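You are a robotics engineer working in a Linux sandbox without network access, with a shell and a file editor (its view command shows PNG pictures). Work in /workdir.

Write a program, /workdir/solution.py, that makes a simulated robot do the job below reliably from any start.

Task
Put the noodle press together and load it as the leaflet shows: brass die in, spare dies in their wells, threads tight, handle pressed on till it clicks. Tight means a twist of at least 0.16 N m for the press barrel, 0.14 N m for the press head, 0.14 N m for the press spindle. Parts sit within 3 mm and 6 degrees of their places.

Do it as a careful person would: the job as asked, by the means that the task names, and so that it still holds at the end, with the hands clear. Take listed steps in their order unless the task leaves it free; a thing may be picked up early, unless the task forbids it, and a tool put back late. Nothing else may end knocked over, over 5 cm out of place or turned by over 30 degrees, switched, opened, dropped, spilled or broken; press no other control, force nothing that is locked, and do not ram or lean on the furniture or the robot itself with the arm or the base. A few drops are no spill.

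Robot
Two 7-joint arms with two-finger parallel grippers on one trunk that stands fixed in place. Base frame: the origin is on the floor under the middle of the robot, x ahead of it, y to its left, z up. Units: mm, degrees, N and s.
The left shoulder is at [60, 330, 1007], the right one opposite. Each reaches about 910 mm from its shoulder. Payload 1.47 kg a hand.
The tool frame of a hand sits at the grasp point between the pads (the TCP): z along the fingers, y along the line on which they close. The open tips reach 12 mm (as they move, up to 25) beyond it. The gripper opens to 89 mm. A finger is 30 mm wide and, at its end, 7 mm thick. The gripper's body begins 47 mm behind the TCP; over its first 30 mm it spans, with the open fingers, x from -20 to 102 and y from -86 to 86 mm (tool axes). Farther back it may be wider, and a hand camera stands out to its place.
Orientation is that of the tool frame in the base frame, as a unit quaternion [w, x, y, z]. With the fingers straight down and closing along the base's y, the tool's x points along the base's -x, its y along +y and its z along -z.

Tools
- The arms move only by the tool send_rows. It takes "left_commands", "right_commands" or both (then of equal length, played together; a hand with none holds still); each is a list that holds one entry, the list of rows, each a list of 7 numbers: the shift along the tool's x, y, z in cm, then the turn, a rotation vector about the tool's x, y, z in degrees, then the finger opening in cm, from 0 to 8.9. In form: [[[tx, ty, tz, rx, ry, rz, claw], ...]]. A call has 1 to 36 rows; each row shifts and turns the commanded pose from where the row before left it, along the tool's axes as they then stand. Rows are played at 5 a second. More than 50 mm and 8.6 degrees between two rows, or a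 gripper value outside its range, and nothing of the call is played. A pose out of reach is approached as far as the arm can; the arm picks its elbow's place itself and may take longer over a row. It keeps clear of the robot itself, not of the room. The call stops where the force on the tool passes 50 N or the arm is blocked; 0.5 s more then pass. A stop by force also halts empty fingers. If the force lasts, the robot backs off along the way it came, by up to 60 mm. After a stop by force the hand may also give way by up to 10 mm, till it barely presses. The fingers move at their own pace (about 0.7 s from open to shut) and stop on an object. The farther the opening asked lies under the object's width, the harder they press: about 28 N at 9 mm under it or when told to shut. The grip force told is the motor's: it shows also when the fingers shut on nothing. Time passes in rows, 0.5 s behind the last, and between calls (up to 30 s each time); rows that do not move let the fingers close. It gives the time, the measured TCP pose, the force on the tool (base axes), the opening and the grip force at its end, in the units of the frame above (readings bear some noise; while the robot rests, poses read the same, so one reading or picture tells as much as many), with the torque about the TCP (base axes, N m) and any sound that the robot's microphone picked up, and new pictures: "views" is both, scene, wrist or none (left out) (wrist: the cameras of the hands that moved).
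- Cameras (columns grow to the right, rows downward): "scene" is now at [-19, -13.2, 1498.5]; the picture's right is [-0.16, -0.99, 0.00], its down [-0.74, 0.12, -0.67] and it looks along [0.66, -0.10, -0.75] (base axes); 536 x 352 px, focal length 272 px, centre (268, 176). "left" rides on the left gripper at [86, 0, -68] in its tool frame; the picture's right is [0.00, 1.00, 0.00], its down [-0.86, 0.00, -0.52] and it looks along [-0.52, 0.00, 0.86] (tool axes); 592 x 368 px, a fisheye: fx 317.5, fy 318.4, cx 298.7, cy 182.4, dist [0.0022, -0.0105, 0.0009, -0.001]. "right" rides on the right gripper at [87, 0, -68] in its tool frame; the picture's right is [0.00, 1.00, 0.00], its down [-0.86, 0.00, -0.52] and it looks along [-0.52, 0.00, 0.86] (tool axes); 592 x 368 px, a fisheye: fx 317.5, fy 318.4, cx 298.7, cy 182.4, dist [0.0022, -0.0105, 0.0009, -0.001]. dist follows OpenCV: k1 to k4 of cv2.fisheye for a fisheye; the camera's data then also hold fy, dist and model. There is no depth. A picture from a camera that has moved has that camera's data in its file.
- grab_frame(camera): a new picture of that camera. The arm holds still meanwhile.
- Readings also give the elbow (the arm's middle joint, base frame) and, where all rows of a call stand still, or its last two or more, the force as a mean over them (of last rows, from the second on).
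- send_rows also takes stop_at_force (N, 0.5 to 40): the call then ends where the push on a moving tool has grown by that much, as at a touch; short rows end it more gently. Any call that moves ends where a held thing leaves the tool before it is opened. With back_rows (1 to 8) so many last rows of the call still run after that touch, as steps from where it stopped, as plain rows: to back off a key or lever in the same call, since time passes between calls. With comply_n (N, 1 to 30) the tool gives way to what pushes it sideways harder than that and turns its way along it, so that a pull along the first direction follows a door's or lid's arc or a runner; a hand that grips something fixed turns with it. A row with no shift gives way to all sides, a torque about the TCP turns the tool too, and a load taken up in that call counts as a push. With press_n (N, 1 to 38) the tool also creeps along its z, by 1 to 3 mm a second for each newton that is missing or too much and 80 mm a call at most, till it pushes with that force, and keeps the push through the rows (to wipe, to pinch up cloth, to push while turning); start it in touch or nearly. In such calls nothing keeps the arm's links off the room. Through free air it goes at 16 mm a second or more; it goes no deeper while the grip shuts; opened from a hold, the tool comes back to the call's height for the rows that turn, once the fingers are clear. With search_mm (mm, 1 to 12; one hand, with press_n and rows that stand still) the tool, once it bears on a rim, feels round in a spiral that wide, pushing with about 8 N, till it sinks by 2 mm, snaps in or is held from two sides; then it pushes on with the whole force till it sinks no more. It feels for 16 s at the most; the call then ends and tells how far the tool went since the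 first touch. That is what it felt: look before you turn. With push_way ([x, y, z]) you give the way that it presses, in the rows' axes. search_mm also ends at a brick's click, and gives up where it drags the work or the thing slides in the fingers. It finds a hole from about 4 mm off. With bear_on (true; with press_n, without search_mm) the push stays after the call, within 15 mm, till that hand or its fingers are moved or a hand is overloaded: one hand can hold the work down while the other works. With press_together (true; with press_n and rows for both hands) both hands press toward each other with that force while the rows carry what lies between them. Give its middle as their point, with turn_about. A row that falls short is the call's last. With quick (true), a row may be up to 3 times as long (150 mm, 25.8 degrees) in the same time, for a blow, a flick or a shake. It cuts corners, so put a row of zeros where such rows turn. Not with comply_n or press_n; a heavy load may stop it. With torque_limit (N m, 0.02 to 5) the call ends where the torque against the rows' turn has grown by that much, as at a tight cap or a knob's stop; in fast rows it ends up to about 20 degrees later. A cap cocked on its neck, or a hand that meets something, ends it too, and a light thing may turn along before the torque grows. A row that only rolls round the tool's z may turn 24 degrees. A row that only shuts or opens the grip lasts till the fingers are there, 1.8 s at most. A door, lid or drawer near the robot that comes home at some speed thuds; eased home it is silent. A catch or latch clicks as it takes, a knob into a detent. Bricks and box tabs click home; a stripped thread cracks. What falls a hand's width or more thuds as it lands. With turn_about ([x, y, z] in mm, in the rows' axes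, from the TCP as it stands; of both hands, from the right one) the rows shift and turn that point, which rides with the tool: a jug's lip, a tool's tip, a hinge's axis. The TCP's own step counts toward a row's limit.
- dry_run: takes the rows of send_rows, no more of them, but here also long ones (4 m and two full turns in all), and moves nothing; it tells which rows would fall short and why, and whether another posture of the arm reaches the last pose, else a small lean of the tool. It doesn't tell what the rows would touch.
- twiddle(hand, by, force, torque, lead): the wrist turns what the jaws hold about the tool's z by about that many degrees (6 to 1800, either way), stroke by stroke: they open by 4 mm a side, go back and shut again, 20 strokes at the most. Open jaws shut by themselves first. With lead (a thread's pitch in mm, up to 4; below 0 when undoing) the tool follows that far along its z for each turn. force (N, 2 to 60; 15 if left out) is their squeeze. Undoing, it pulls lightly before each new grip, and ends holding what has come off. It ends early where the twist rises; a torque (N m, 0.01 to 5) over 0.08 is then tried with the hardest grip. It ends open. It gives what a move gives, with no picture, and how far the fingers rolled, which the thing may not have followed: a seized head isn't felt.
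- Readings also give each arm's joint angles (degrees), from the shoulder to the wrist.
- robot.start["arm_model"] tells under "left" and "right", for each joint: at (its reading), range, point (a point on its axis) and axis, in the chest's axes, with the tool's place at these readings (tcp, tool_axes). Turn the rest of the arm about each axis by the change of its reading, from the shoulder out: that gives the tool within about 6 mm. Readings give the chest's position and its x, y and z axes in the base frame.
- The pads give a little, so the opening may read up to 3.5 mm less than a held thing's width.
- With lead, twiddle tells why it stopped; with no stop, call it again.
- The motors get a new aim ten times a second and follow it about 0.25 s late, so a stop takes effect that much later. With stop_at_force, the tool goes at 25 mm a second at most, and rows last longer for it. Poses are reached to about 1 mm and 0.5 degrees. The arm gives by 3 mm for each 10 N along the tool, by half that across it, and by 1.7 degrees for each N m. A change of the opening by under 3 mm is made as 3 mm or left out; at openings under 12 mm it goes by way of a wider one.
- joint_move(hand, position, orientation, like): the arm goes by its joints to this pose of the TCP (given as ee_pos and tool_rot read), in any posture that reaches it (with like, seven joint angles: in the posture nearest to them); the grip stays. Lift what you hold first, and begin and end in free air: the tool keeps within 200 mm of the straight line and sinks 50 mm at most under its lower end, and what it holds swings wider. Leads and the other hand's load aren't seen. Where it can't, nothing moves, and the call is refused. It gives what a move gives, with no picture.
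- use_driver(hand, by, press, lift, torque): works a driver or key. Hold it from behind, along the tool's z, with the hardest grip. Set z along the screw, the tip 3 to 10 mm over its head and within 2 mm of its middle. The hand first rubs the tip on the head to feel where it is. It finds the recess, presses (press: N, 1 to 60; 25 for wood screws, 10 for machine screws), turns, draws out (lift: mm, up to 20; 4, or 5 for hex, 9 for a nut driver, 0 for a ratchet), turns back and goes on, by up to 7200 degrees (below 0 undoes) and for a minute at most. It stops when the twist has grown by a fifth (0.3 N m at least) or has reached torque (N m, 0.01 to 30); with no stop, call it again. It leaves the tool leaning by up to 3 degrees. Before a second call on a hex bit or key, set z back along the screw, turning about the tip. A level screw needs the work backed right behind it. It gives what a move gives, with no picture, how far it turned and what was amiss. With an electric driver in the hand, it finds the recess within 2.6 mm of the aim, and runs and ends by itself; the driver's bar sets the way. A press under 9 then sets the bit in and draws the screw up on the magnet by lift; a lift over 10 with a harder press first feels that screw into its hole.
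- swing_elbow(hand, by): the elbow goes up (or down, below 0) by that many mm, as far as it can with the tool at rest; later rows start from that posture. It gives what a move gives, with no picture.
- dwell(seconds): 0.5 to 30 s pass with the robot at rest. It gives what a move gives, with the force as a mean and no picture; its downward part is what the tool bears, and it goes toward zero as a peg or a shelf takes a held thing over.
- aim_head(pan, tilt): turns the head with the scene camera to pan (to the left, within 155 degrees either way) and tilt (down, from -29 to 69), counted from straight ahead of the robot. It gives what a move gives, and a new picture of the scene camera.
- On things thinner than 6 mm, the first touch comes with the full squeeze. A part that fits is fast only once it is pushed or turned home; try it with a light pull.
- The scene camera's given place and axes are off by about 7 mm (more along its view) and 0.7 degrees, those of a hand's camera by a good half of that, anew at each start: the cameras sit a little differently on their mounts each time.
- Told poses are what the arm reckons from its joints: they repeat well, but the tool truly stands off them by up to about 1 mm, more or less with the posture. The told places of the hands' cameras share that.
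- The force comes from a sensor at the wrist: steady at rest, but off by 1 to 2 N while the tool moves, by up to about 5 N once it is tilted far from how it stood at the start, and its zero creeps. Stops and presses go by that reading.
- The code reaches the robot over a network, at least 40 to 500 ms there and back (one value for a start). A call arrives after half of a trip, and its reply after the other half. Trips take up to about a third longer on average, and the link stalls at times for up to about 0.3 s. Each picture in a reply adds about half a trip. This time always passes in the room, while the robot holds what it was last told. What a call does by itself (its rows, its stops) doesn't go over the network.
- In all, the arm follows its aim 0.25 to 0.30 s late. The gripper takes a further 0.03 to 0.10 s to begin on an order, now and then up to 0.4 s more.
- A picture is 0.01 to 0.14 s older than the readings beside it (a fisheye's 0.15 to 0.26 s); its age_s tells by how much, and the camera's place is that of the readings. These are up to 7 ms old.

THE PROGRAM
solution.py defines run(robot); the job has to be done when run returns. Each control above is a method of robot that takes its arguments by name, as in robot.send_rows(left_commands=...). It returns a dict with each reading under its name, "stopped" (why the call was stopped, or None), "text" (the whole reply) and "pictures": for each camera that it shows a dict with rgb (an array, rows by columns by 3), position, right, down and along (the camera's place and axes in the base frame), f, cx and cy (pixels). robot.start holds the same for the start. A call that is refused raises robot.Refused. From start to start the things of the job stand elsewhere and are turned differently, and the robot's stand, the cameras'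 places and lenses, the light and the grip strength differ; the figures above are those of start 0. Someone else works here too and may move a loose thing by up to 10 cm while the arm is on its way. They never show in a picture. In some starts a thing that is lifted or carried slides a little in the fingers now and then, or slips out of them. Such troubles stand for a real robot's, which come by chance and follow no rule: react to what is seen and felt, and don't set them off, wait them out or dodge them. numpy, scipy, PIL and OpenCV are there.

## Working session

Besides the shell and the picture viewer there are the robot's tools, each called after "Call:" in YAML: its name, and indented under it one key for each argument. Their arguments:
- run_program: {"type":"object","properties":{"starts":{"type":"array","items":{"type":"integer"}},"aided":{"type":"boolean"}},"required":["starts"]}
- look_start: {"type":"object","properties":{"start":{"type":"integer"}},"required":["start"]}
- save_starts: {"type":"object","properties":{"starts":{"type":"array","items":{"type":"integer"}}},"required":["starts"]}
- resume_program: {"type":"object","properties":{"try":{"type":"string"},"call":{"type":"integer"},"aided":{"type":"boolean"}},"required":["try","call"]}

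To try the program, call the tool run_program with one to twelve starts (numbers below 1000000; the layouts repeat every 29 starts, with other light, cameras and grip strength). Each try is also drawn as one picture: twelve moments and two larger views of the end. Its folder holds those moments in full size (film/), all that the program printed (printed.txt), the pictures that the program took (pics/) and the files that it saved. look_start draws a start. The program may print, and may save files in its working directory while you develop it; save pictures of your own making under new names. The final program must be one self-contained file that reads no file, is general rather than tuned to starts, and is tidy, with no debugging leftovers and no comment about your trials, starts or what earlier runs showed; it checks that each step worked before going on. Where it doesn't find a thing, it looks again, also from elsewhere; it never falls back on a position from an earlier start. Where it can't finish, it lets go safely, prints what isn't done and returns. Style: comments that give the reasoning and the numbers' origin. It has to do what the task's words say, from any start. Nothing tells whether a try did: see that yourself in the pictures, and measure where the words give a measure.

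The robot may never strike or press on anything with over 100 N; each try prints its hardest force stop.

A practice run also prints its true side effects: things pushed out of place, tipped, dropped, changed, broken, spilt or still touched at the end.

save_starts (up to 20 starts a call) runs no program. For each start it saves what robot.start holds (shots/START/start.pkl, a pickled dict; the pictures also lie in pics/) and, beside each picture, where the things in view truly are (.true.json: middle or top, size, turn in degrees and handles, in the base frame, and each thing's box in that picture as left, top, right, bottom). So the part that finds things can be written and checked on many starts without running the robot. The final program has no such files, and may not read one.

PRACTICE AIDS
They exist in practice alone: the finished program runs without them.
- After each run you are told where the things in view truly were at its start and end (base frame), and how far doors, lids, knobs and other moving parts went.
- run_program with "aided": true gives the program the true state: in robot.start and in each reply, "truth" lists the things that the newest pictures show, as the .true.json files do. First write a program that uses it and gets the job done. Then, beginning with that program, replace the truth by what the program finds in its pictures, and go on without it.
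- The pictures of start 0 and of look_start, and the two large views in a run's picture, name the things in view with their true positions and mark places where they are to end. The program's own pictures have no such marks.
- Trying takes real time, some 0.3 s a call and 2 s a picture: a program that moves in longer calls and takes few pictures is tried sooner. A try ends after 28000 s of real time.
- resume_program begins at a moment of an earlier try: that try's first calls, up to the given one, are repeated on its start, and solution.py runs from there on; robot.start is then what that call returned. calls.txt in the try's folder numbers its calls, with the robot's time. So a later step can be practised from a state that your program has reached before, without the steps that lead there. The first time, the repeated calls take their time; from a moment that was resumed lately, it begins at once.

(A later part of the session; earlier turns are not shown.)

```bash
cd /workdir; cat new/a_head.py
```

```text
"""Assemble and load the noodle press in the order of its leaflet.

1 stand, 2 brass die, 3 barrel, 4 dough, 5 piston, 6 head, 7 spindle, 8 handle,
9 spare dies (seen from the label: black in the left well, silver in the right).

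Every place is measured by laying a model of the thing over the edges in the hand cameras'
pictures; the cameras are first calibrated on the fingers and the stand.  Units are mm,
degrees, N and N m.  Heights count from the table top.
"""
from itertools import product
from typing import NamedTuple

import cv2
import numpy as np
from scipy.sparse import coo_matrix
from scipy.sparse.csgraph import dijkstra
from scipy.spatial.transform import Rotation

UP = np.array([0.0, 0.0, 1.0])


class Trouble(Exception):
    """A step did not go as it should; it may be tried again."""


# ---------------------------------------------------------------- geometry

def unit(angle):
    return np.array([np.cos(np.radians(angle)), np.sin(np.radians(angle)), 0.0])


def bearing(v):
    return np.degrees(np.arctan2(v[..., 1], v[..., 0]))


def wrap(angle, period=360):
    return (angle + period / 2) % period - period / 2


def turned(rotvec):
    return Rotation.from_rotvec(rotvec, degrees=True).as_matrix()


def rotvec(matrix):
    return Rotation.from_matrix(matrix).as_rotvec(degrees=True)


def lattice(*axes):
    """All combinations of these values, one to a row."""
    return np.stack(np.meshgrid(*axes, indexing="ij"), -1).reshape(-1, len(axes))


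def spaced(first, last, step):
    """From `first` (left out) to `last` in even steps of at most `step`."""
    return np.linspace(first, last, int(np.ceil(abs(last - first) / step - 1e-6)) + 1)[1:]


def tool(heading, lean):
    """Tool axes with a level closing line: the camera's side points to `heading`, and the
    fingertips are swung from straight down toward that side by `lean`."""
    ahead, c, s = unit(heading), np.cos(np.radians(lean)), np.sin(np.radians(lean))
    return np.column_stack([c * ahead + s * UP, unit(heading - 90), s * ahead - c * UP])


def tip(gap):
    """How far the fingertips reach beyond the TCP; they swing on parallel links."""
    return np.interp(gap, [0, 22, 36, 46, 56, 70, 89], [24.7, 25, 24.5, 23.6, 22, 18.7, 12.3])


class Pose(NamedTuple):
    """Where a tool is."""
    p: np.ndarray
    heading: float
    lean: float

    @property
    def axes(self):
        return tool(self.heading, self.lean)

    def moved(self, shift):
        return self._replace(p=self.p + shift)

    def toward(self, other, share):
        return Pose(*(a + (b - a) * share for a, b in zip(self, other)))


class Spot(NamedTuple):
    """Where a thing is: the middle of its foot, and its own axes as columns."""
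    foot: np.ndarray
    axes: np.ndarray

    @classmethod
    def at(cls, foot, way=0.0, tilt=0.0):
        """Its x points to `way`, and its top is tipped toward there by `tilt`."""
        return cls(np.asarray(foot, float), turned(way * UP) @ turned((0, tilt, 0)))

    @property
    def way(self):
        return bearing(self.axes[:, 1]) - 90

    @property
    def tilt(self):
        return np.degrees(np.arccos(np.clip(self.axes[2, 2], -1, 1)))

    def place(self, points):
        return self.foot + np.asarray(points) @ self.axes.T

    def local(self, points):
        return (points - self.foot) @ self.axes

    def moved(self, shift):
        return self._replace(foot=self.foot + shift)

    def tubes(self, shape):
        tubes = shape.tubes.copy()
        tubes[:, :6] = self.place(tubes[:, :6].reshape(-1, 3)).reshape(-1, 6)
        return tubes


def tube(outer, low, high, inner=0.0, x=0.0, y=0.0):
    """An upright tube as a row of: one end, the other end, outer and inner radius."""
    return [x, y, low, x, y, high, outer, inner]


def extent(tubes, way):
    """How far these tubes reach along a direction."""
    axis = tubes[:, 3:6] - tubes[:, :3]
    across = np.linalg.norm(np.cross(axis, way), axis=1) / np.linalg.norm(axis, axis=1)
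    return (np.maximum(tubes[:, :3] @ way, tubes[:, 3:6] @ way) + tubes[:, 6] * across).max()


# ---------------------------------------------------------------- the press and its parts

class Part(NamedTuple):
    name: str
    height: float
    width: float        # between the pads
    band: tuple         # the heights between which it has that width
    low: float          # at the press no finger may reach below this height over its foot
    rim: float          # height of the opening that its foot enters
    rest: float         # height of its foot when the hand has put it in
    home: float         # height of its foot in the finished press
    lies: tuple         # the tilts at which it can lie when it has fallen
    pitch: float = 0    # of its right-hand thread
    tight: float = 0    # twist that the task asks for


# In the leaflet's order.  `low` keeps the fingers off the rim that the part enters, off the
# head's disc and off the spindle's holder.  Dough and piston slide the last way by themselves.
PARTS = {row[0]: Part(*row) for row in [
    ("brass die", 18, 46, (0, 18), 4.5, 60, 56, 52, (90,)),
    ("barrel", 90, 54, (11, 90), 52, 60, 58, 52, (94, 180), 3, 0.16),
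    ("dough", 44, 43, (0, 44), 24, 142, 121, 70, (90,)),
    ("piston", 24, 46, (0, 24), 11, 142, 133, 114, (90,)),
    ("head", 32, 34, (14, 32), 15.5, 142, 139, 133, (90, 130, 180), 3, 0.14),
    ("spindle", 76, 22, (49, 64), 40, 166, 158, 138, (84,), 4, 0.14),
    ("handle", 20, 26, (0, 20), 3, 214, 203, 202, (90,)),
    ("black die", 18, 46, (0, 18), 4, 16.5, 13, 13, (90,)),
    ("silver die", 18, 46, (0, 18), 4, 16.5, 13, 13, (90,)),
]}
# In the stand's own axes: x away from the label's side, y to the left.
WELLS = {"black die": (-11.8, 69.9), "silver die": (-11.8, -69.9)}
PLATE = (61.6, 101.5, 10.8)     # half depth, half length, height
LABEL = (-51.0, 7.0, 38.3)      # middle, half depth, half length
LEAFLET = (210.0, 265.0, 20.0)  # half width, height, and how far its front leans back


class Shape(NamedTuple):
    tubes: np.ndarray
    plate: bool = False

    @property
    def middle(self):
        return self.tubes[:, 5].max() / 2 * UP


# The edges as the cameras see them; chamfers take up to 2 mm off the true sizes.
SHAPES = {name: Shape(np.array(tubes, float), name == "stand") for name, tubes in {
    "stand": [tube(39.3, 45, 51.3, 18.5), tube(26.9, 51.3, 59.5, 24.1),
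              *(tube(25.6, 13.6, 14.1, 0, *well) for well in WELLS.values())],
    "holder": [tube(20.5, 0, 3.4), tube(14.3, 3.4, 17, 6)],
    **{f"{kind} die": [tube(23, 1.5, 16.5), tube(21.6, 16.5, 18)] for kind in ("brass", "silver", "black")},
    "barrel": [tube(32, 0, 10.4, 28), tube(26.3, 10.4, 88.5, 23.8)],
    "dough": [tube(20.8, 0, 42)],
    "piston": [tube(22.6, 0, 22)],
    "head": [tube(30.8, 0, 12.5), tube(15.7, 12.5, 30.6), tube(8.8, 30.6, 31, 6.4)],
    "spindle": [tube(5.5, 0, 49), tube(10.6, 49, 62.9), tube(4.4, 62.9, 74.2)],
    "handle": [tube(13, 1, 19), tube(12, 19, 20),
               *([s * 18.8, 0, 10, s * 54.3, 0, 10, 9.4, 0] for s in (-1, 1))],
}.items()}

# How a thing looks from above: the share of its edges that shows clearly, and its brightness,
# greenness and blueness as logarithms against the table's wood.
LOOKS = {
    "holder": (0.65, -0.73, -0.17, -0.17),
    "brass die": (0.75, -0.47, -0.04, -0.33),
    "silver die": (0.75, 0.28, 0.16, 0.47),
    "black die": (0.86, -0.68, 0.16, 0.46),
    "barrel": (0.63, -0.38, 0.03, 0.10),
    "dough": (0.65, 0.17, 0.11, 0.28),
    "piston": (0.87, -0.28, -0.70, -0.51),
    "head": (0.75, -0.70, 0.64, 0.71),
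    "spindle": (0.40, -0.36, 0.07, 0.24),
    "handle": (0.55, -0.41, -0.16, -0.20),
}


def resting(name, under, way, tilt):
    """The spot of a thing that rests with its middle over the point `under`."""
    spot = Spot.at(np.zeros(3), way, tilt)
    rise = extent(spot.tubes(SHAPES[name]), -UP) + 0.5 if tilt else 0   # 0.5 for the chamfers
    return spot.moved(under - spot.place(SHAPES[name].middle) * (1, 1, 0) + rise * UP)


class Hold(NamedTuple):
    """How a part sits in the hand: it is upright when the tool leans by `lean`, the middle of
    its foot is at `foot` in tool axes, and its x is turned by `skew` from the heading."""
    part: Part
    lean: float
    foot: np.ndarray
    skew: float = 0.0

    @classmethod
    def planned(cls, part, lean, *tilts):
        """The hold in which the pads cover most of the part's band, or None.  The fingertips stay
        above `low`, and off the table while the part rests at `tilts`; the part stays off the palm."""
        end, up = tip(part.width), tool(0, lean)[2]
        tubes = Spot(np.zeros(3), tool(0, lean).T).tubes(SHAPES[part.name])
        feet = lattice(np.arange(-30, 30.1, 0.5), [0], end + np.arange(-35, 15, 0.5)) - np.mean(part.band) * up
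        x, _, z = (feet[:, None] + np.linspace(*part.band, 15)[:, None] * up).T
        cover = np.sqrt(np.clip(np.min([15 - np.abs(x), end - z, z - end + 35], axis=0), 0, 15)).mean(0)
        corners = np.array([(-15, 0, end), (15, 0, end)])
        cover *= (corners @ up).min() - feet @ up >= part.low
        for down in (-tool(0, lean - tilt)[2] for tilt in tilts):
            cover *= (corners @ down).max() + 1.5 <= feet @ down + extent(tubes, down)
        cover *= extent(tubes, -UP) - feet[:, 2] < 42
        enough = cover.max() * np.ptp(part.band) > 10       # as 6 mm of it, 3 mm inside the pad
        return cls(part, lean, feet[cover.argmax()]) if enough else None

    def pose(self, foot, heading, tilt=0.0):
        """The tool's pose that has the foot at `foot` and the top tipped toward the heading."""
        return Pose(foot - tool(heading, self.lean - tilt) @ self.foot, heading, self.lean - tilt)

    def spot(self, hand):
        """The part's spot, from the tool's."""
        return Spot(hand.place(self.foot), hand.axes @ tool(0, self.lean).T @ turned(self.skew * UP))

    def measured(self, hand, spot):
        """The hold that has the part at `spot`; the jaws centre it between them."""
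        axes = hand.axes.T @ spot.axes
        lean = self.lean + wrap(np.degrees(np.arctan2(axes[0, 2], -axes[2, 2])) - self.lean)
        skew = bearing(tool(0, lean) @ axes[:, 0]) if self.part.name == "handle" else 0.0
        return Hold(self.part, lean, hand.local(spot.foot) * (1, 0, 1), wrap(skew, 180))

    def balls(self):
        """The part as balls (x, y, z, radius) in tool axes."""
        spot, balls = self.spot(Spot(np.zeros(3), np.eye(3))), []
        for row in spot.tubes(SHAPES[self.part.name]):
            a, b, radius = row[:3], row[3:6], min(row[6], 8)
            ring = np.array([unit(angle)[:2] for angle in range(0, 360, 60)]) @ np.linalg.svd([b - a])[2][1:]
            inset = (b - a) * min(radius / np.linalg.norm(b - a), 0.5)
            balls += [[*(end + (row[6] - radius) * out), radius + 1]
                      for end in (a + inset, b - inset) for out in (ring if row[6] > 11 else ring[:1] * 0)]
        return np.array(balls)


def hand_balls(gap):
    """The hand as balls (x, y, z, radius) in tool axes: fingers, links, body, camera, wrist."""
    half, end = gap / 2, tip(gap)
    side = [(x, half + r, end - back, r) for x in (-11.5, 0, 11.5)
            for back, r in ((3.5, 3.5), (14, 6), (26, 6), (38, 7))]
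    side += [(0, half + 18, end - 55, 15), (0, max(half + 32, 46), -54, 16)]
    side += [(0, 26, z, r) for z, r in ((-76, 30), (-105, 34), (-130, 37))]
    side += [(-45, 10, -92, 14), (-45, 10, -112, 14), (0, 14, -172, 40)]
    middle = [(93, 0, -82, 21), (60, 0, -110, 14), (0, 0, -205, 48), (0, 0, -255, 70)]
    return np.array(side + [(x, -y, z, r) for x, y, z, r in side] + middle, float)


class Bench:
    """What is known of the table: the things on it, and how far the press has grown."""

    def __init__(self):
        self.table = 735.0      # only a first guess; the calibration measures it
        self.stand = None
        self.leaflet = None     # the middle of its lower front edge, with x pointing behind it
        self.loose = {}         # the spots of what lies about
        self.fitted = {}        # the spots of the parts that are in, in the stand's axes

    def point(self, x, y, height=0.0):
        return np.array([x, y, self.table + height])

    def level(self, table):
        shift = (table - self.table) * UP
        self.table, self.stand = table, self.stand.moved(shift)
        self.loose = {name: spot.moved(shift) for name, spot in self.loose.items()}

    def target(self, name, height):
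        return self.stand.place((*WELLS.get(name, (0, 0)), height))

    def fit(self, name, height, way=0.0):
        self.fitted[name] = Spot.at((*WELLS.get(name, (0, 0)), height), way - self.stand.way)
        self.loose.pop(name, None)

    def press(self):
        """The stand with all that is screwed to it."""
        return Shape(np.vstack([SHAPES["stand"].tubes] + [
            spot.tubes(SHAPES[name]) for name, spot in self.fitted.items() if PARTS[name].pitch]), True)

    def tubes(self, *skip):
        """All that is round, but for the things named."""
        tubes = [np.zeros((0, 8))]
        tubes += [spot.tubes(SHAPES[name]) for name, spot in self.loose.items() if name not in skip]
        if self.stand is not None:
            tubes += [self.stand.tubes(Shape(spot.tubes(SHAPES[name])))
                      for name, spot in self.fitted.items() if not PARTS[name].pitch and name not in skip]
            if "stand" not in skip:
                tubes.append(self.stand.tubes(self.press()))
        return np.vstack(tubes)

    def floor(self, point):
        """The height of what a thing at this point lies on."""
        on_plate = (np.abs(self.stand.local(point))[:2] < PLATE[:2]).all()
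        return self.table + on_plate * (PLATE[2] + 1)

    def settled(self, name, spot):
        """The nearest spot at which a part rests flat."""
        middle = spot.place(SHAPES[name].middle)
        tilt = min((0, 180, *PARTS[name].lies), key=lambda tilt: abs(tilt - spot.tilt))
        way = bearing(spot.axes[:, 2]) if tilt % 180 else spot.way
        return resting(name, np.r_[middle[:2], self.floor(middle)], way, tilt)

    def room(self, points, *skip):
        """The distance from each point to the nearest thing on the table, up to 110 mm."""
        room = np.full(len(points), 110.0)
        tubes = self.tubes(*skip)
        if self.stand is not None:
            tubes = np.vstack([tubes, self.stand.tubes(Shape(np.array([tube(40, 0, 45)])))])    # its legs
            beyond = np.abs(self.stand.local(points)) - PLATE - UP
            room = np.minimum(room, np.linalg.norm(np.maximum(beyond, 0), axis=1) + np.minimum(beyond.max(1), 0))
        middles, halves = (tubes[:, :3] + tubes[:, 3:6]) / 2, (tubes[:, 3:6] - tubes[:, :3]) / 2
        for middle, half, radius in zip(middles, halves, tubes[:, 6]):
            length, offset = np.linalg.norm(half), points - middle
            square = np.einsum("ij,ij->i", offset, offset)
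            near = np.flatnonzero(square < (room + length + radius + 2) ** 2)
            along = offset[near] @ half / length
            beside, over = np.sqrt(np.abs(square[near] - along ** 2)) - radius - 0.5, np.abs(along) - length - 1
            gap = np.where(np.minimum(beside, over) > 0, np.hypot(beside, over), np.maximum(beside, over))
            room[near] = np.minimum(room[near], gap)
        if self.leaflet is not None:
            (x, y, z), (half, height, slope) = self.leaflet.local(points).T, LEAFLET
            front = z * np.sin(np.radians(slope)) - x * np.cos(np.radians(slope))
            room = np.minimum(room, np.max([front, np.abs(y) - half - 10, z - height], axis=0))
        return room

    def clearance(self, pose, balls, *skip):
        """The least distance from these balls to the things, for each place in `pose`.  The table
        counts only for the hand's bulk: fingers and load are meant to come down to it."""
        centres = np.atleast_2d(pose.p)[:, None] + balls[:, :3] @ pose.axes.T
        room = self.room(centres.reshape(-1, 3), *skip).reshape(centres.shape[:2])
        room = np.where(balls[:, 3] > 10, np.minimum(room, centres[..., 2] - self.table), room)
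        return (room - balls[:, 3]).min(1)
```

```bash
cd /workdir; cat new/f_job.py
```

```text
# ---------------------------------------------------------------- the job

class Job:
    TRIES = 8       # for each step; a fallen part can take three of them to get back on its feet
    # Where to try a part when it lands on its opening's rim: rings of about its clearance.
    PROBES = [0 * UP] + [radius * unit(angle) for radius, step in ((1.3, 90), (2.6, 45))
                         for angle in range(0, 360, step)]

    def __init__(self, robot):
        self.robot = robot
        self.bench = Bench()
        self.arms = [Arm(robot, "left"), Arm(robot, "right")]
        self.eyes = Eyes(self.bench)
        self.planner = Planner(self.bench, self.arms)
        self.busy = self.arms[1]    # the arm that is over the work; the other one is parked
        self.surveys = 0
        self.troubled = False   # the last step did not come to its end
        self.tables = {}        # the table's height as each camera has measured it
        self.twists = {}        # the greatest that each thread has borne

    # ---- moving about ----

    def home(self, arm):
        return Pose(self.bench.point(540, arm.sign * 420, 240), 0.0, 20.0)

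    def park(self, arm):
        self.travel(arm, self.home(arm))
        if arm.wound():
            arm.unwind(self.home(arm))

    def travel(self, arm, goal, gap=None):
        if self.busy is not arm:
            self.park(self.busy)
        self.busy = arm
        arm.go(*route(self.bench, arm, goal, arm.gap if gap is None else gap), gap=gap)

    def backed(self, arm, pose, distance):
        """The pose, drawn back along the fingers by as much of this as there is reach and room."""
        poses = pose.moved(-np.linspace(distance, 0, 10)[:, None] * pose.axes[:, 2])
        good = arm.reaches(poses) & (self.bench.clearance(poses, hand_balls(70)) > 10)
        return pose._replace(p=poses.p[good.argmax()]) if good.any() else pose

    # ---- looking ----

    def survey(self):
        """Both cameras look over their halves of the table, each time from somewhat elsewhere."""
        ahead, aside = ((0, 0), (-40, 50), (0, -40))[self.surveys % 3]
        self.surveys += 1
        views = []
        for arm in sorted(self.arms, key=lambda arm: arm is not self.busy):
            own = []
            for y, lean in ((50, 50), (160, 36), (270, 50), (380, 36))[::1 if arm is self.busy else -1]:
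                place = self.bench.point(600 + ahead, arm.sign * (y + aside) - 50, 280)
                self.travel(arm, Pose(place, 0.0, lean), gap=60)
                own.append(arm.look())
            if arm.mount is None:
                arm.mount = self.eyes.seat(own)
            views += own
        self.eyes.survey(views)

    def regard(self, arm, point, distance, swing=0, least=15, aside=0):
        """A view of a point with the least lean that serves, or None."""
        heading = arm.radial(point) + swing
        for lean in range(least, 62, 5):
            # The point is kept a little above the picture's middle, off the fingers.
            ahead = View.SEAT + distance * np.array([-0.45, 0, 0.89]) + (0, aside, 0)
            pose = Pose(point - tool(heading, lean) @ ahead, heading, lean)
            if arm.reaches(pose) and self.bench.clearance(pose, hand_balls(60))[0] > 20:
                self.travel(arm, pose, gap=60)
                return arm.look()
        return None

    def inspect(self, arm, part):
        """Look down into a part's opening, and measure the press anew."""
        least = (35, 25, 15)[self.surveys % 3]      # after trouble, with the glare elsewhere
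        for distance in range(190, 360, 40):
            view = self.regard(arm, self.bench.target(part.name, part.rim), distance, 0, least)
            if view is not None:
                self.eyes.refit(view)
                return view
        raise Trouble(f"the {arm.side} camera cannot get over the press")

    def calibrate(self, arm):
        """Views of the stand from several sides and heights, with it in the middle and at the
        sides of the picture, fix the camera's true mount and the table's height."""
        views = [self.regard(arm, self.bench.target("", 10), *how) for how in (
            (270, 0, 25, -150), (270, 0, 25, 150), (240, 60, 25), (220, 20, 45), (215, 0, 15), (240, -60, 25))]
        views = [view for view in views if view is not None]
        if len(views) < 3:
            raise Trouble(f"the {arm.side} camera cannot get round the stand")
        arm.mount, self.bench.stand = self.eyes.calibrate(views, arm.mount)
        self.tables[arm.side] = self.bench.stand.foot[2]
        self.bench.stand = self.bench.stand.moved((self.bench.table - self.bench.stand.foot[2]) * UP)
        self.bench.level(np.mean(list(self.tables.values())))

    def get_ready(self):
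        if self.bench.stand is None:
            self.survey()
        for arm in self.arms[::-1]:
            if arm.side not in self.tables:
                self.calibrate(arm)

    # ---- picking up and setting down ----

    def lifted(self, arm, pose):
        """The pose, raised until the load is free of holder or tube, but so little that a part
        stays on its foot if it slips."""
        poses = pose.moved(np.arange(11, 42, 3)[:, None] * UP)
        free = self.bench.clearance(poses, arm.hold.balls()) > 6
        return pose._replace(p=poses.p[free.argmax() if free.any() else -1])

    def pick(self, plan):
        arm, part, bench = plan.arm, plan.hold.part, self.bench
        name, rise = part.name, plan.rise()
        if arm.wound():
            self.park(arm)
        # First from high enough to clear the part if it has been moved a little, then from close by.
        for back, span in ((80, 42), (0, 6)):
            self.travel(arm, self.backed(arm, plan.grasp(bench.loose[name]).moved(rise), back), gap=plan.opening)
            spot, likeness = self.eyes.locate(arm.look(), name, span)
            if likeness < self.eyes.SEEN * LOOKS[name][0] / 0.7 or np.linalg.norm(spot.foot - bench.loose[name].foot) > 12:
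                raise Trouble(f"the {name} is no longer where it was")
            bench.loose[name] = spot
        pose = plan.grasp(spot)
        arm.go(pose.moved(rise - 8 * UP))
        if arm.move(pose, step=5, stop_at_force=6) and arm.now().p[2] > pose.p[2] + 3:
            raise Trouble(f"the fingers met something on their way down to the {name}")
        if not arm.reply["stopped"]:
            arm.settle(pose)
        else:
            arm.move(arm.now().moved(UP))       # off the table, so that the jaws can close
        self.eyes.fallen.add(name)
        if name == "dough":
            # It dents from 7 N; 4 mm under its width is 2 N, which carries it.  Squeezed and in the
            # fingers' shade it has no clear edges to measure.
            arm.grip(part.width - 4, plan.hold)
        else:
            if plan.opening > part.width + 21:      # a bar that is swung into line rides up on the pads
                arm.grip(0)
                arm.grip(part.width + 8)
            arm.grip(0, plan.hold)
            spot, likeness = self.eyes.locate(arm.look(), name, 4)
            if likeness < 0.5 * self.eyes.SEEN:
                arm.grip(plan.opening)
                raise Trouble(f"the {name} sits wrongly in the jaws")
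        arm.hold = plan.hold.measured(arm.hand(), spot)
        del bench.loose[name]
        arm.go(self.lifted(arm, arm.now()), step=10)

    def let_go(self, arm):
        plan = Plan(arm, arm.hold, arm.now(), tilt=arm.hold.lean - arm.now().lean)
        arm.grip(arm.hold.part.width + 12)
        arm.go(arm.now().moved(plan.rise()), step=12)

    def set_down(self, arm, pose):
        """Carry the held part to this pose on the table and leave it there."""
        name = arm.hold.part.name
        self.travel(arm, self.lifted(arm, pose))
        arm.move(pose.moved(-6 * UP), step=2, stop_at_force=3)
        self.bench.loose[name] = self.bench.settled(name, arm.hold.spot(arm.hand()))
        self.let_go(arm)

    def examine(self, name):
        """Look at a fallen part from three sides."""
        middle = self.bench.loose[name].place(SHAPES[name].middle)
        arm = min(self.arms, key=lambda arm: np.linalg.norm(middle - arm.shoulder) - 100 * (arm is self.busy))
        views = [self.regard(arm, middle, 210, *how) for how in ((-55, 10), (55, 10), (0, 30))]
        views = [view for view in views if view is not None]
        if views:
            self.eyes.study(views, name)

    def stand_up(self, part):
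        """Take a part to a free place, and turn it toward upright on the way."""
        if part.name == "head" and self.bench.loose["head"].tilt > 1:
            part = part._replace(width=62, band=(0, 12.5))      # its disc covers the knob
        plan = self.planner.carry(part._replace(low=part.band[0] + 2 if part.band[0] else -np.inf), False)
        if plan is None:
            raise Trouble(f"no hand can take the {part.name} where it is")
        self.pick(plan)
        self.set_down(plan.arm, plan.put)

    def fetch(self, part):
        """Pick a part up and carry it to just over its opening, and measure the press from there."""
        bench, name = self.bench, part.name
        for _ in range(6):
            if name not in bench.loose:
                self.eyes.fallen.add(name)
                raise Trouble(f"the {name} is not to be seen")
            if name in self.eyes.fallen:
                self.examine(name)
            # Only a part that rests flat on the table sits in the hand as it is reckoned to.
            # The spindle cannot stand there, and goes in as it is taken.
            spot = bench.loose[name]
            flat = resting(name, bench.point(0, 0), 0, part.lies[0] * (name == "spindle" and spot.tilt > 1))
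            ready = abs(spot.tilt - flat.tilt) < 1 and abs(spot.foot[2] - flat.foot[2]) < 1
            plan = self.planner.carry(part, True) if ready else None
            if plan is not None:
                break
            self.stand_up(part)
        else:
            raise Trouble(f"the {name} cannot be brought to where a hand can use it")
        arm = plan.arm
        if name in WELLS:
            self.inspect(arm, part)
        self.pick(plan)
        # It may slide by 15 mm on the way.  The barrel has to clear the die as well.
        height = part.rim + 16 + 10 * (name == "barrel")
        self.travel(arm, arm.hold.pose(bench.target(name, height), plan.put.heading))
        view = arm.look()
        arm.hold, stand = self.eyes.slide(view, arm.hold), bench.stand
        self.eyes.refit(view, arm.hold)
        if name in WELLS:       # from so low, the picture only tells that the press is still there
            bench.stand = stand
        return plan

    def foot_height(self, arm):
        return arm.hand().place(arm.hold.foot)[2] - self.bench.table

    def lower(self, plan, offset, height, force=4, pushes=3):
        """Let the part down beside its target by `offset` until it touches or its foot is at
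        `height`.  Within the opening's chamfer further pushes guide it in.  Tells the foot's height."""
        arm, part = plan.arm, plan.hold.part

        def pose(height):
            return arm.hold.pose(self.bench.target(part.name, height) + offset, plan.put.heading)

        if self.foot_height(arm) < part.rim + 4:
            arm.go(arm.now().moved((part.rim + 5 - self.foot_height(arm)) * UP), step=5)
        arm.go(pose(part.rim + 5), step=10)
        arm.settle(pose(part.rim + 5))
        for _ in range(pushes):
            arm.move(pose(height), step=1.5, stop_at_force=force)
            if not part.rest + 2 < self.foot_height(arm) < part.rim - 1:
                break
        return self.foot_height(arm)

    def set_in(self, part):
        """Dies, dough and piston are lowered into their openings and let go."""
        bench, name = self.bench, part.name
        # One that has fallen and is not seen lying about may have fallen into its place.
        if name in bench.loose and np.linalg.norm(bench.loose[name].foot - bench.target(name, part.home)) < 6:
            del bench.loose[name]
        for _ in range(3):
            if name in bench.loose:
                plan = self.fetch(part)
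                if not any(self.lower(plan, offset, part.rest - 3 * (name in WELLS)) < part.rest + 2.5
                           for offset in self.PROBES):
                    raise Trouble(f"the {name} does not go in")
                self.let_go(plan.arm)
                bench.fit(name, part.home)
            if self.eyes.seated(self.inspect(self.busy, part), name):
                return
            if name not in bench.loose:
                self.eyes.fallen.add(name)
                break
        raise Trouble(f"the {name} is not in its place")

    # ---- threads ----

    def turn(self, arm, axis, heading, step, pitch=0.0, **options):
        """Turn the hand about the upright line through `axis`, following a thread's pitch."""
        start = arm.aimed()
        poses = [Pose(axis + turned(angle * UP) @ (start.p - axis) + pitch * angle / 360 * UP,
                      start.heading + angle, start.lean) for angle in spaced(0, heading - start.heading, step)]
        return arm.play(poses, **options)

    def tight(self, name):
        """1.6 times what is asked: that margin is about eight times the reading's noise."""
        return self.twists.get(name, 0) >= 1.6 * PARTS[name].tight

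    def tighten(self, plan, axis, zero, name):
        """Go on in steps of 2 degrees, of 0.07 N m at most, while the hand has sweep left."""
        arm = plan.arm
        while not self.tight(name) and arm.aimed().heading > plan.put.heading - plan.sweep + 1:
            self.turn(arm, axis, arm.aimed().heading - 2, 2, rest=3)
            self.twists[name] = max(self.twists.get(name, 0), arm.twist(axis) - zero)

    def engage(self, part):
        """Set a part on its thread and give it a first turn; a light pull tells if it has caught."""
        plan = self.fetch(part)
        arm = plan.arm
        for offset in self.PROBES:
            if self.lower(plan, offset, part.rest - 5) > part.rest + 3.5:
                continue
            arm.move(arm.aimed().moved(-1.5 * UP))
            self.turn(arm, self.bench.target("", 0) + offset, plan.put.heading - plan.sweep, 7, part.pitch,
                      torque_limit=0.13)
            arm.sync()
            before, angle = arm.now(), plan.put.heading - arm.now().heading
            arm.move(before.moved(5 * UP), step=1.5, rest=2)    # the arm gives: about 4 N
            if arm.now().p[2] < before.p[2] + 3:
                arm.move(before)
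                self.bench.fit(part.name, part.rest - part.pitch * angle / 360)
                return self.let_go(arm)
        raise Trouble(f"the {part.name}'s thread does not catch")

    def screw_on(self, part):
        """Stroke by stroke, since the tool's own axis cannot be set upright that far out."""
        bench, name = self.bench, part.name
        if name not in bench.fitted:
            self.engage(part)
        plan = self.planner.in_place(part, self.busy)
        arm, first, height = plan.arm, plan.put.heading, bench.fitted[name].foot[2]
        self.travel(arm, plan.hold.pose(bench.target("", height), first).moved(plan.rise()), gap=part.width + 12)
        self.eyes.refit(arm.look())
        axis, seated = bench.target("", 0), 0
        pose = plan.hold.pose(bench.target("", height), first)
        if arm.move(pose, step=5, stop_at_force=6):
            raise Trouble(f"the fingers met something on their way down to the {name}")
        # The pads may slip, so up to a turn more is allowed for.  On the thin spindle they slip
        # before it is as tight as wanted; the handle finishes that.
        for _ in range(int(((height - part.home) / part.pitch + 1) * 360 / plan.sweep) + 2):
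            arm.sync()
            arm.move(plan.hold.pose(bench.target("", height), first), rest=2)
            arm.grip(0, plan.hold)
            # A stop takes effect 0.25 s late, so the stroke is slow where the seat may come.
            near = height - part.home < part.pitch * (plan.sweep + 40) / 360
            stopped = self.turn(arm, axis, first - plan.sweep, 3.4 if near else 7, part.pitch, torque_limit=0.13)
            height = max(height - part.pitch * (first - arm.now().heading) / 360, part.home)
            bench.fit(name, height)
            arm.grip(part.width + 12)
            if stopped and near:
                # The sensor's zero changes with the wrist's turn, so it is read here, with open jaws.
                zero = arm.twist(axis)
                arm.grip(0, plan.hold)
                self.tighten(plan, axis, zero, name)
                arm.grip(part.width + 12)
            seated += height == part.home or bool(stopped and near)
            if self.tight(name) or name == "spindle" and seated > 1:
                bench.fit(name, part.home)
                return arm.go(arm.now().moved(plan.rise()), step=12)
            self.turn(arm, axis, first, 8)
        raise Trouble(f"the {name} does not get tight")

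    # ---- the handle ----

    def key(self, plan, offset):
        """Turn the handle on the spindle's top under a light push until it drops onto the square."""
        arm, part, axis = plan.arm, plan.hold.part, self.bench.target("", 0) + offset
        top = self.lower(plan, offset, part.rest - 4, force=3, pushes=1)
        if top > part.rim - 6:
            arm.move(arm.aimed().moved(-3 * UP))
            for heading in spaced(plan.put.heading, plan.put.heading - plan.sweep, 4):
                self.turn(arm, axis, heading, 4, rest=2)
                if self.foot_height(arm) < top - 2.2:
                    break
            arm.sync()
            arm.move(arm.now().moved((part.rest - 4 - self.foot_height(arm)) * UP), step=1.5, stop_at_force=5)
        return self.foot_height(arm) < part.rim - 7

    def fit_handle(self, part):
        bench = self.bench
        if part.name not in bench.fitted:
            plan = self.fetch(part)
            arm, rounds = plan.arm, 0
            arm.heard.clear()
            for offset in self.PROBES:
                # Like a ratchet: when the sweep is used up, the handle is lifted and set on anew.
                while rounds < 4 and self.key(plan, offset):
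                    axis = bench.target("", 0) + offset
                    self.tighten(plan, axis, arm.twist(axis), "spindle")
                    rounds = 4 if self.tight("spindle") or self.clicked(arm) else rounds + 1
                if rounds == 4:
                    break
            else:
                raise Trouble("the handle does not find the spindle's square")
            bench.fit(part.name, part.rest, arm.hold.spot(arm.hand()).way)
            self.let_go(arm)
        self.click(part)

    @staticmethod
    def clicked(arm):
        return any("snap" in sound or "click" in sound for sound in arm.heard)

    def click(self, part):
        """The pads would slide on the hub, so the shut fingertips push on its top."""
        arm, top = self.busy, self.bench.target("", part.rest + part.height)
        heading = arm.radial(top)
        for lean in range(8, 50, 2):    # leaning, they touch with their low edge
            pose = Pose(top - tool(heading, lean) @ (-14, 0, tip(0)), heading, lean)
            if arm.reaches(pose.moved(15 * UP)):
                break
        self.travel(arm, pose.moved(15 * UP), gap=0)
        arm.grip(0)
        arm.move(pose.moved(-6 * UP), step=1.5, stop_at_force=4)
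        # The arm gives about 1 mm for each N.  A catch takes 35 N at most, and the robot stops at 50.
        for _ in range(18):
            if self.clicked(arm) or arm.force()[2] > 42:
                break
            arm.move(arm.aimed().moved(arm.force() * (0.3, 0.3, 0) - 3 * UP), rest=3)
        arm.move(pose.moved(15 * UP), step=10)
        arm.sync()
        if not self.clicked(arm):
            raise Trouble("the handle has not clicked")

    # ---- trouble ----

    def free_hand(self):
        """Leave what the hand holds where it is safe, and lift the hand off the work."""
        arm = self.busy
        arm.sync()
        if arm.hold is not None and not arm.move(arm.now().moved(25 * UP), step=4, stop_at_force=5):
            part = arm.hold.part
            if part.name == "spindle" and "holder" in self.bench.loose and abs(arm.hold.lean) < 62:
                holder = self.bench.loose["holder"].foot
                pose = arm.hold.pose(holder, arm.radial(holder))
            else:
                pose = self.planner.rid(arm)
            if pose is not None:
                return self.set_down(arm, pose)
        # It is fast on the press, or gone.
        arm.grip(min(max(arm.read("finger_gap") + 12, arm.gap), 89))
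        arm.move(arm.now().moved(30 * UP), step=6, stop_at_force=10)
        arm.sync()

    def attempt(self, step, *arguments):
        """Whether the step got done; after any trouble the hand is freed and the table looked over."""
        for _ in range(self.TRIES):
            try:
                if self.troubled:
                    self.free_hand()
                    self.survey()
                self.troubled = True
                step(*arguments)
                self.troubled = False
                return True
            except (Trouble, self.robot.Refused) as trouble:
                print(f"Trouble: {trouble}.")
        return False

    def work(self):
        for arm in self.arms:
            arm.unwind(self.home(arm))
        left = list(PARTS)
        if self.attempt(self.get_ready):
            for name, part in PARTS.items():
                step = self.screw_on if part.pitch else self.fit_handle if name == "handle" else self.set_in
                # Each part of the press needs those before it; the spare dies need none.
                if (name == left[0] or name in WELLS) and self.attempt(step, part):
                    left.remove(name)
        if self.busy.hold is not None:
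            self.attempt(self.free_hand)
        self.attempt(self.park, self.busy)
        left += [f"{name}'s thread" for name, part in PARTS.items()
                 if name not in left and self.twists.get(name, 0) < part.tight]
        print(f"Not done: {', '.join(left)}." if left else "The press is assembled and loaded.")


def run(robot):
    Job(robot).work()
```

```bash
cd /workdir; cat new/c_view.py
```

```text
# ---------------------------------------------------------------- pictures

def hidden(points, eye, tubes):
    """Which points have one of these tubes between them and the eye."""
    length = np.linalg.norm(tubes[:, 3:6] - tubes[:, :3], axis=1)
    axis = (tubes[:, 3:6] - tubes[:, :3]) / length[:, None]
    start, ray = points[:, None] - tubes[:, :3], (eye - points)[:, None]
    h, dh = (start * axis).sum(2), (ray * axis).sum(2) + 1e-9
    start, ray = start - h[..., None] * axis, ray - dh[..., None] * axis
    # The tubes are shrunk by 0.2 mm, so that they do not hide their own edges.
    first, last = np.sort(np.clip([(0.2 - h) / dh, (length - 0.2 - h) / dh], 0, 1), axis=0)
    a, b, c = (ray * ray).sum(2) + 1e-9, (start * ray).sum(2), (start * start).sum(2)
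    near, enter, leave = (np.sqrt(np.abs(c + 2 * b * t + a * t * t))
                          for t in (np.clip(-b / a, first, last), first, last))
    solid = (tubes[:, 7] == 0) | (np.maximum(enter, leave) > tubes[:, 7] + 0.2)
    return ((last > first) & (near < tubes[:, 6] - 0.2) & solid).any(1)


def dotted(a, b, spacing):
    """Points along a line, each with the line's direction."""
    a, b = np.array(a, float), np.array(b, float)
    length = np.linalg.norm(b - a)
    count = max(1, int(length / spacing))
    share = (np.arange(count)[:, None] + 0.5) / count
    return np.hstack([a + (b - a) * share, np.tile((b - a) / length, (count, 1))])


def outline(shape, eye, spacing):
    """The edges that a shape shows to `eye`, all in its own axes: points with their directions."""
    edges = []
    for *ends, outer, inner in shape.tubes:
        a, b = np.reshape(ends, (2, 3))
        axis = (b - a) / np.linalg.norm(b - a)
        front = eye - a - (eye - a) @ axis * axis + 1e-9
        distance = np.linalg.norm(front)
        front = front / distance
        side = np.cross(axis, front)
        for end, radius in product((a, b), (outer, inner)):
            angle = np.linspace(0, 2 * np.pi, int(2 * np.pi * radius / spacing), endpoint=False)
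            c, s = np.cos(angle)[:, None], np.sin(angle)[:, None]
            edges.append(np.hstack([end + radius * (c * front + s * side), c * side - s * front]))
        if distance > outer:
            c = outer / distance
            for s in (-1, 1):
                flank = outer * (c * front + s * np.sqrt(1 - c * c) * side)
                edges.append(dotted(a + flank, b + flank, spacing))
    if shape.plate:
        square = np.array([(1, 1), (-1, 1), (-1, -1), (1, -1), (1, 1)])
        plate, label = square * PLATE[:2], square * LABEL[1:] + (LABEL[0], 0)
        for a, b in zip(plate, plate[1:]):
            # A side that faces the eye ends at its rounded lower edge, 4 mm off the table.
            z = 4 if (eye[:2] - a) @ (a + b) > 0 else PLATE[2]
            edges.append(dotted((*a, z), (*b, z), spacing))
        edges += [dotted((*a, PLATE[2] + 0.5), (*b, PLATE[2] + 0.5), spacing)
                  for a, b in zip(label, label[1:])]
    edges = np.vstack(edges)
    return edges[~hidden(edges[:, :3], eye, shape.tubes)]


def finger_edges(gap):
    """The edges of both fingers that the hand's camera sees against the table, in tool axes."""
    lines = [((-14.1, -0.2, -33), (-14.1, -0.2, -3)), ((-12, -0.2, -1.4), (12, -0.2, -1.4)),
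             ((15, 3, -1.3), (15, 6, -1.3)), ((15, 7.2, -2), (15, 7.2, -15)),
             ((15, 9.7, -20), (15, 9.7, -35))]
    ends = np.array(lines) + (0, gap / 2, tip(gap))
    return np.vstack([dotted(*(pair * (1, s, 1)), 0.7) for pair in ends for s in (-1, 1)])


class View:
    """A picture of a hand's camera."""
    # Where the camera is told to sit in tool axes, and its right, down and along as columns.
    SEAT = np.array([86.3, 0, -67.4])
    AXES = np.array([[0, -0.8557, -0.5175], [1, 0, 0], [0, -0.5175, 0.8557]])
    # Brightness and two colour contrasts: brass and dough differ from wood more in hue.
    CHANNELS = np.array([[1 / 3, 1 / 3, 1 / 3], [1.2, -1.2, 0], [0.4, 0.4, -0.8]], np.float32)

    def __init__(self, picture, tcp, gap, mount):
        self.picture, self.gap = picture, gap
        self.told = np.column_stack([picture[key] for key in ("right", "down", "along")])
        self.hand = Spot(tcp, self.told @ self.AXES.T)
        self.rgb = picture["rgb"].astype(np.float32)
        self.wood = np.median(self.rgb[:240:4, 60:-60:4].reshape(-1, 3), axis=0)
        self.sharp = cv2.GaussianBlur(self.rgb @ self.CHANNELS.T, (0, 0), 0.7)
        self.mounted(mount)

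    def mounted(self, mount):
        """Set the camera's shift and turn against its told seat."""
        self.eye = self.hand.place(self.SEAT) + self.told @ mount[:3]
        self.frame = self.told @ turned(mount[3:])
        self.kept = {}

    def project(self, points):
        """Pixels as complex numbers, by the fisheye model of OpenCV."""
        lens = self.picture
        x, y, z = np.moveaxis((points - self.eye) @ self.frame, -1, 0)
        r = np.hypot(x, y) + 1e-9
        angle = np.arctan2(r, z)
        bent = angle * np.polyval([*lens["dist"][::-1], 1], np.minimum(angle, 1.3) ** 2) / r
        return lens["cx"] + lens["f"] * bent * x + 1j * (lens["cy"] + lens["fy"] * bent * y)

    @staticmethod
    def sample(image, pixels):
        pixels = np.atleast_2d(pixels)
        return cv2.remap(image, np.float32(pixels.real), np.float32(pixels.imag), cv2.INTER_LINEAR)

    def free(self):
        """1 in the picture, 0 on the fingers and their links."""
        if "free" not in self.kept:
            self.kept["free"] = free = np.ones(self.rgb.shape[:2], np.float32)
            boxes = [(16, (-1, 8), (-18, 0)), (16, (-1, 11), (-42, -16)),
                     (17, (2, 22), (-58, -38)), (17, (4, 45), (-85, -56))]
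            for (x, ys, zs), s in product(boxes, (-1, 1)):
                corners = (lattice((-x, x), ys, zs) + (0, self.gap / 2, tip(self.gap))) * (1, s, 1)
                pixels = self.project(self.hand.place(corners))
                cv2.fillConvexPoly(free, cv2.convexHull(np.int32(np.c_[pixels.real, pixels.imag])), 0)
        return self.kept["free"]

    def tints(self, points):
        """Brightness, greenness and blueness at these points, as logarithms against the wood that
        fills most of the picture: that takes out light and colour cast.  Unseen ones are masked."""
        pixels = self.project(points)
        tints = np.log((self.sample(self.rgb, pixels) + 15) / (self.wood + 15))
        tints = tints @ np.array([[1 / 3, -1, -1], [1 / 3, 1, 0], [1 / 3, 0, 1]])
        return np.ma.array(tints, mask=np.dstack([self.sample(self.free(), pixels) < 0.99] * 3))

    def field(self, blur, masked):
        """For each pixel the direction of its edge, as a doubled angle whose size goes to 1 from
        a contrast of about a tenth on; then a 1 to count the pixel."""
        if (blur, masked) not in self.kept:
            smooth = cv2.GaussianBlur(self.sharp, (0, 0), blur)
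            dy, dx = np.gradient(smooth, axis=(0, 1))
            faint = 0.04 * (smooth[..., 0] + 30) / np.hypot(blur, 1)
            square = ((dx + 1j * dy) ** 2).sum(2) / ((dx * dx + dy * dy).sum(2) + faint ** 2)
            field = np.float32(np.dstack([square.real, square.imag, np.ones(square.shape)]))
            self.kept[blur, masked] = field * self.free()[..., None] if masked else field
        return self.kept[blur, masked]

    def traced(self, edges, spot):
        """The pixels of these edge points, and the directions across the edges there."""
        pixels = self.project(spot.place(edges[:, :3]))
        along = self.project(spot.place(edges[:, :3] + 0.1 * edges[:, 3:])) - pixels
        return pixels, 1j * along / (np.abs(along) + 1e-9)

    def agreement(self, edges, spot, shifts, blur, masked):
        """For each shift of a thing: the summed agreement of the picture's edge directions with
        these edges (1 along, -1 across), and how many of them are in sight."""
        pixels, across = self.traced(edges, spot)
        world = spot.place(edges[:, :3])
        # Exact for the edges' middle, and to first order for the others against it.
        middle = world.mean(0)
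        slope = np.array([self.project(world + step) - pixels for step in np.eye(3)])
        common = self.project(middle + shifts) - self.project(middle)
        found = self.sample(self.field(blur, masked),
                            pixels + common[:, None] + shifts @ (slope - slope.mean(1)[:, None]))
        double = np.complex64(across ** 2)
        return found[..., 0] @ double.real + found[..., 1] @ double.imag, found[..., 2].sum(1)

    def visible(self, shape, spot, others, spacing, fingers=True):
        """The edges of a thing that neither the tubes `others` nor the fingers hide, and how
        many there would be without them.  What is between the fingers is in front of them."""
        edges = outline(shape, spot.local(self.eye), spacing)
        world = spot.place(edges[:, :3])
        seen = ~hidden(world, self.eye, others)
        if fingers:
            pixels, free = self.project(world), self.free()
            between = np.abs(self.hand.local(world)[:, 1]) < self.gap / 2 + 1
            seen &= np.where(between, self.sample(np.ones_like(free), pixels)[0], self.sample(free, pixels)[0]) > 0.99
        return edges[seen], len(edges)

    def snap(self, edges, spot, reach):
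        """For each edge point the strongest edge of the picture within `reach` pixels across it:
        the points that have one, its pixels and the directions across."""
        pixels, across = self.traced(edges, spot)
        if not len(edges):
            return edges[:, :3], pixels, across
        steps = np.arange(-reach - 1, reach + 1.01, 0.5)
        profile = sum(self.sample(self.sharp, pixels[:, None] + (steps + 1j * aside) * across[:, None])
                      for aside in (-1.2, 0, 1.2)) / 3
        strength = np.linalg.norm(np.gradient(profile, axis=1), axis=2)
        strength /= profile[..., 0].mean(1, keepdims=True) + 30
        peak = np.zeros(strength.shape, bool)
        peak[:, 1:-1] = (strength[:, 1:-1] >= strength[:, :-2]) & (strength[:, 1:-1] > strength[:, 2:])
        # All clear edges count alike, so that the nearest of them is taken.
        weight = peak * np.minimum(strength, 0.08) * np.exp(-0.5 * (steps / (0.7 * reach)) ** 2)
        best = np.clip(weight.argmax(1), 1, len(steps) - 2)
        a, b, c = (strength[np.arange(len(best)), best + k] for k in (-1, 0, 1))
        offset = steps[best] + 0.25 * (a - c) / np.minimum(a - 2 * b + c, -1e-9)
        good = (weight.max(1) > 0) & (b > 0.012)    # above the wood's grain
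        return edges[good, :3], (pixels + offset * across)[good], across[good]


def fit(scene, spread, reaches, found=None):
    """The numbers x, within about `spread` of zero, that lay models on the pictures' edges.
    `scene(x)` lists (view, function that gives the edges, spot).  Each round pairs the edges
    anew within its reach, but the first one may be given its pairs."""
    spread = np.array(spread, float)
    x = np.zeros(len(spread))
    for reach in reaches:
        found = found or [view.snap(edges(), spot, reach) for view, edges, spot in scene(x)]

        def misses(x):
            return np.concatenate([((view.project(spot.place(points)) - pixels) * across.conj()).real
                                   for (view, _, spot), (points, pixels, across) in zip(scene(x), found)])

        for _ in range(3):      # Gauss-Newton with Cauchy's weights, which ignore wrong pairs
            miss = misses(x)
            slope = np.array([(misses(x + 0.01 * step) - miss) / 0.01 for step in np.eye(len(x))])
            weighted = slope / (1 + (4 * miss / reach) ** 2)
            x = x - np.linalg.solve(weighted @ slope.T + np.diag(spread ** -2),
                                    weighted @ miss + x / spread ** 2)
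        found = None
    return x


class Sight(NamedTuple):
    """A shape, the pictures that it is sought in, and the tubes that may hide it."""
    shape: Shape
    views: list
    others: np.ndarray

    def likeness(self, spot):
        """How well the pictures show it there (up to 1), and how many pictures' worth of it is in
        sight.  The 0.15 keeps a mere sliver from scoring."""
        total = count = 0.0
        for view in self.views:
            edges, whole = view.visible(self.shape, spot, self.others, 2.0)
            if len(edges):
                total += view.agreement(edges, spot, np.zeros((1, 3)), 1.0, False)[0][0] / whole
                count += len(edges) / whole
        return total / (count + 0.15), count

    def search(self, spots, shifts):
        """The best of these spots, each tried with all these shifts, and its rough likeness."""
        total, count = np.zeros((2, len(spots), len(shifts)))
        wide = np.abs(shifts).max() > 20    # then the fingers hide other edges at each shift
        for (i, spot), view in product(enumerate(spots), self.views):
            edges, whole = view.visible(self.shape, spot, self.others[:0] if wide else self.others, 3.5, not wide)
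            if len(edges):
                agree, seen = view.agreement(edges, spot, shifts, 1.5, wide)
                total[i] += agree / whole
                count[i] += seen / whole
        scores = total / (count + 0.15)
        i, j = np.unravel_index(scores.argmax(), scores.shape)
        return spots[i].moved(shifts[j]), scores[i, j]

    def stepped(self, spot, shift, turn):
        """The spot, shifted and then turned about its middle by a rotation vector."""
        axes = turned(turn) @ spot.axes
        return Spot(spot.place(self.shape.middle) + shift - axes @ self.shape.middle, axes)

    def refine(self, spot, spread):
        """The spot, fitted in x, y, z, turn and, if `spread` goes on, tip about x and y.
        `spread` tells how far each is to be expected."""
        free = np.flatnonzero(spread)

        def placed(x):
            step = np.zeros(6)
            step[free] = x
            return self.stepped(spot, step[:3], step[[4, 5, 3]])

        def scene(x):
            at = placed(x)
            return [(view, lambda view=view: view.visible(self.shape, at, self.others, 1.5)[0], at)
                    for view in self.views]

        return placed(fit(scene, np.array(spread)[free], (4, 2.5, 2)))

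    def track(self, spot, span, spread, turns=(0,)):
        """Search level within `span`, at each of these turns, then refine."""
        steps = np.linspace(-span, span, 2 * min(span, 14) + 1)
        spots = [self.stepped(spot, 0, turn * UP) for turn in turns]
        return self.refine(self.search(spots, lattice(steps, steps, [0]))[0], spread)

    def tint(self, spot):
        """Its colour.  Points inside it lie within its outline from any side.  Glare
        bleaches the metal parts, so the brighter half of the pictures is left out."""
        cloud = lattice(np.linspace(0.25, 0.75, 3), *[np.linspace(-0.45, 0.45, 5)] * 2)
        points = np.vstack([t[:3] + cloud[:, :1] * (t[3:6] - t[:3])
                            + t[6] * cloud[:, 1:] @ np.linalg.svd([t[3:6] - t[:3]])[2][1:]
                            for t in spot.tubes(self.shape) if np.linalg.norm(t[3:6] - t[:3]) > 3])
        each = [np.ma.compress_rows(view.tints(points)[0]) for view in self.views]
        each = sorted(tuple(np.median(tints, axis=0)) for tints in each if len(tints) > 8)
        return np.median(each[:(len(each) + 1) // 2], axis=0) if each else np.zeros(3)
```

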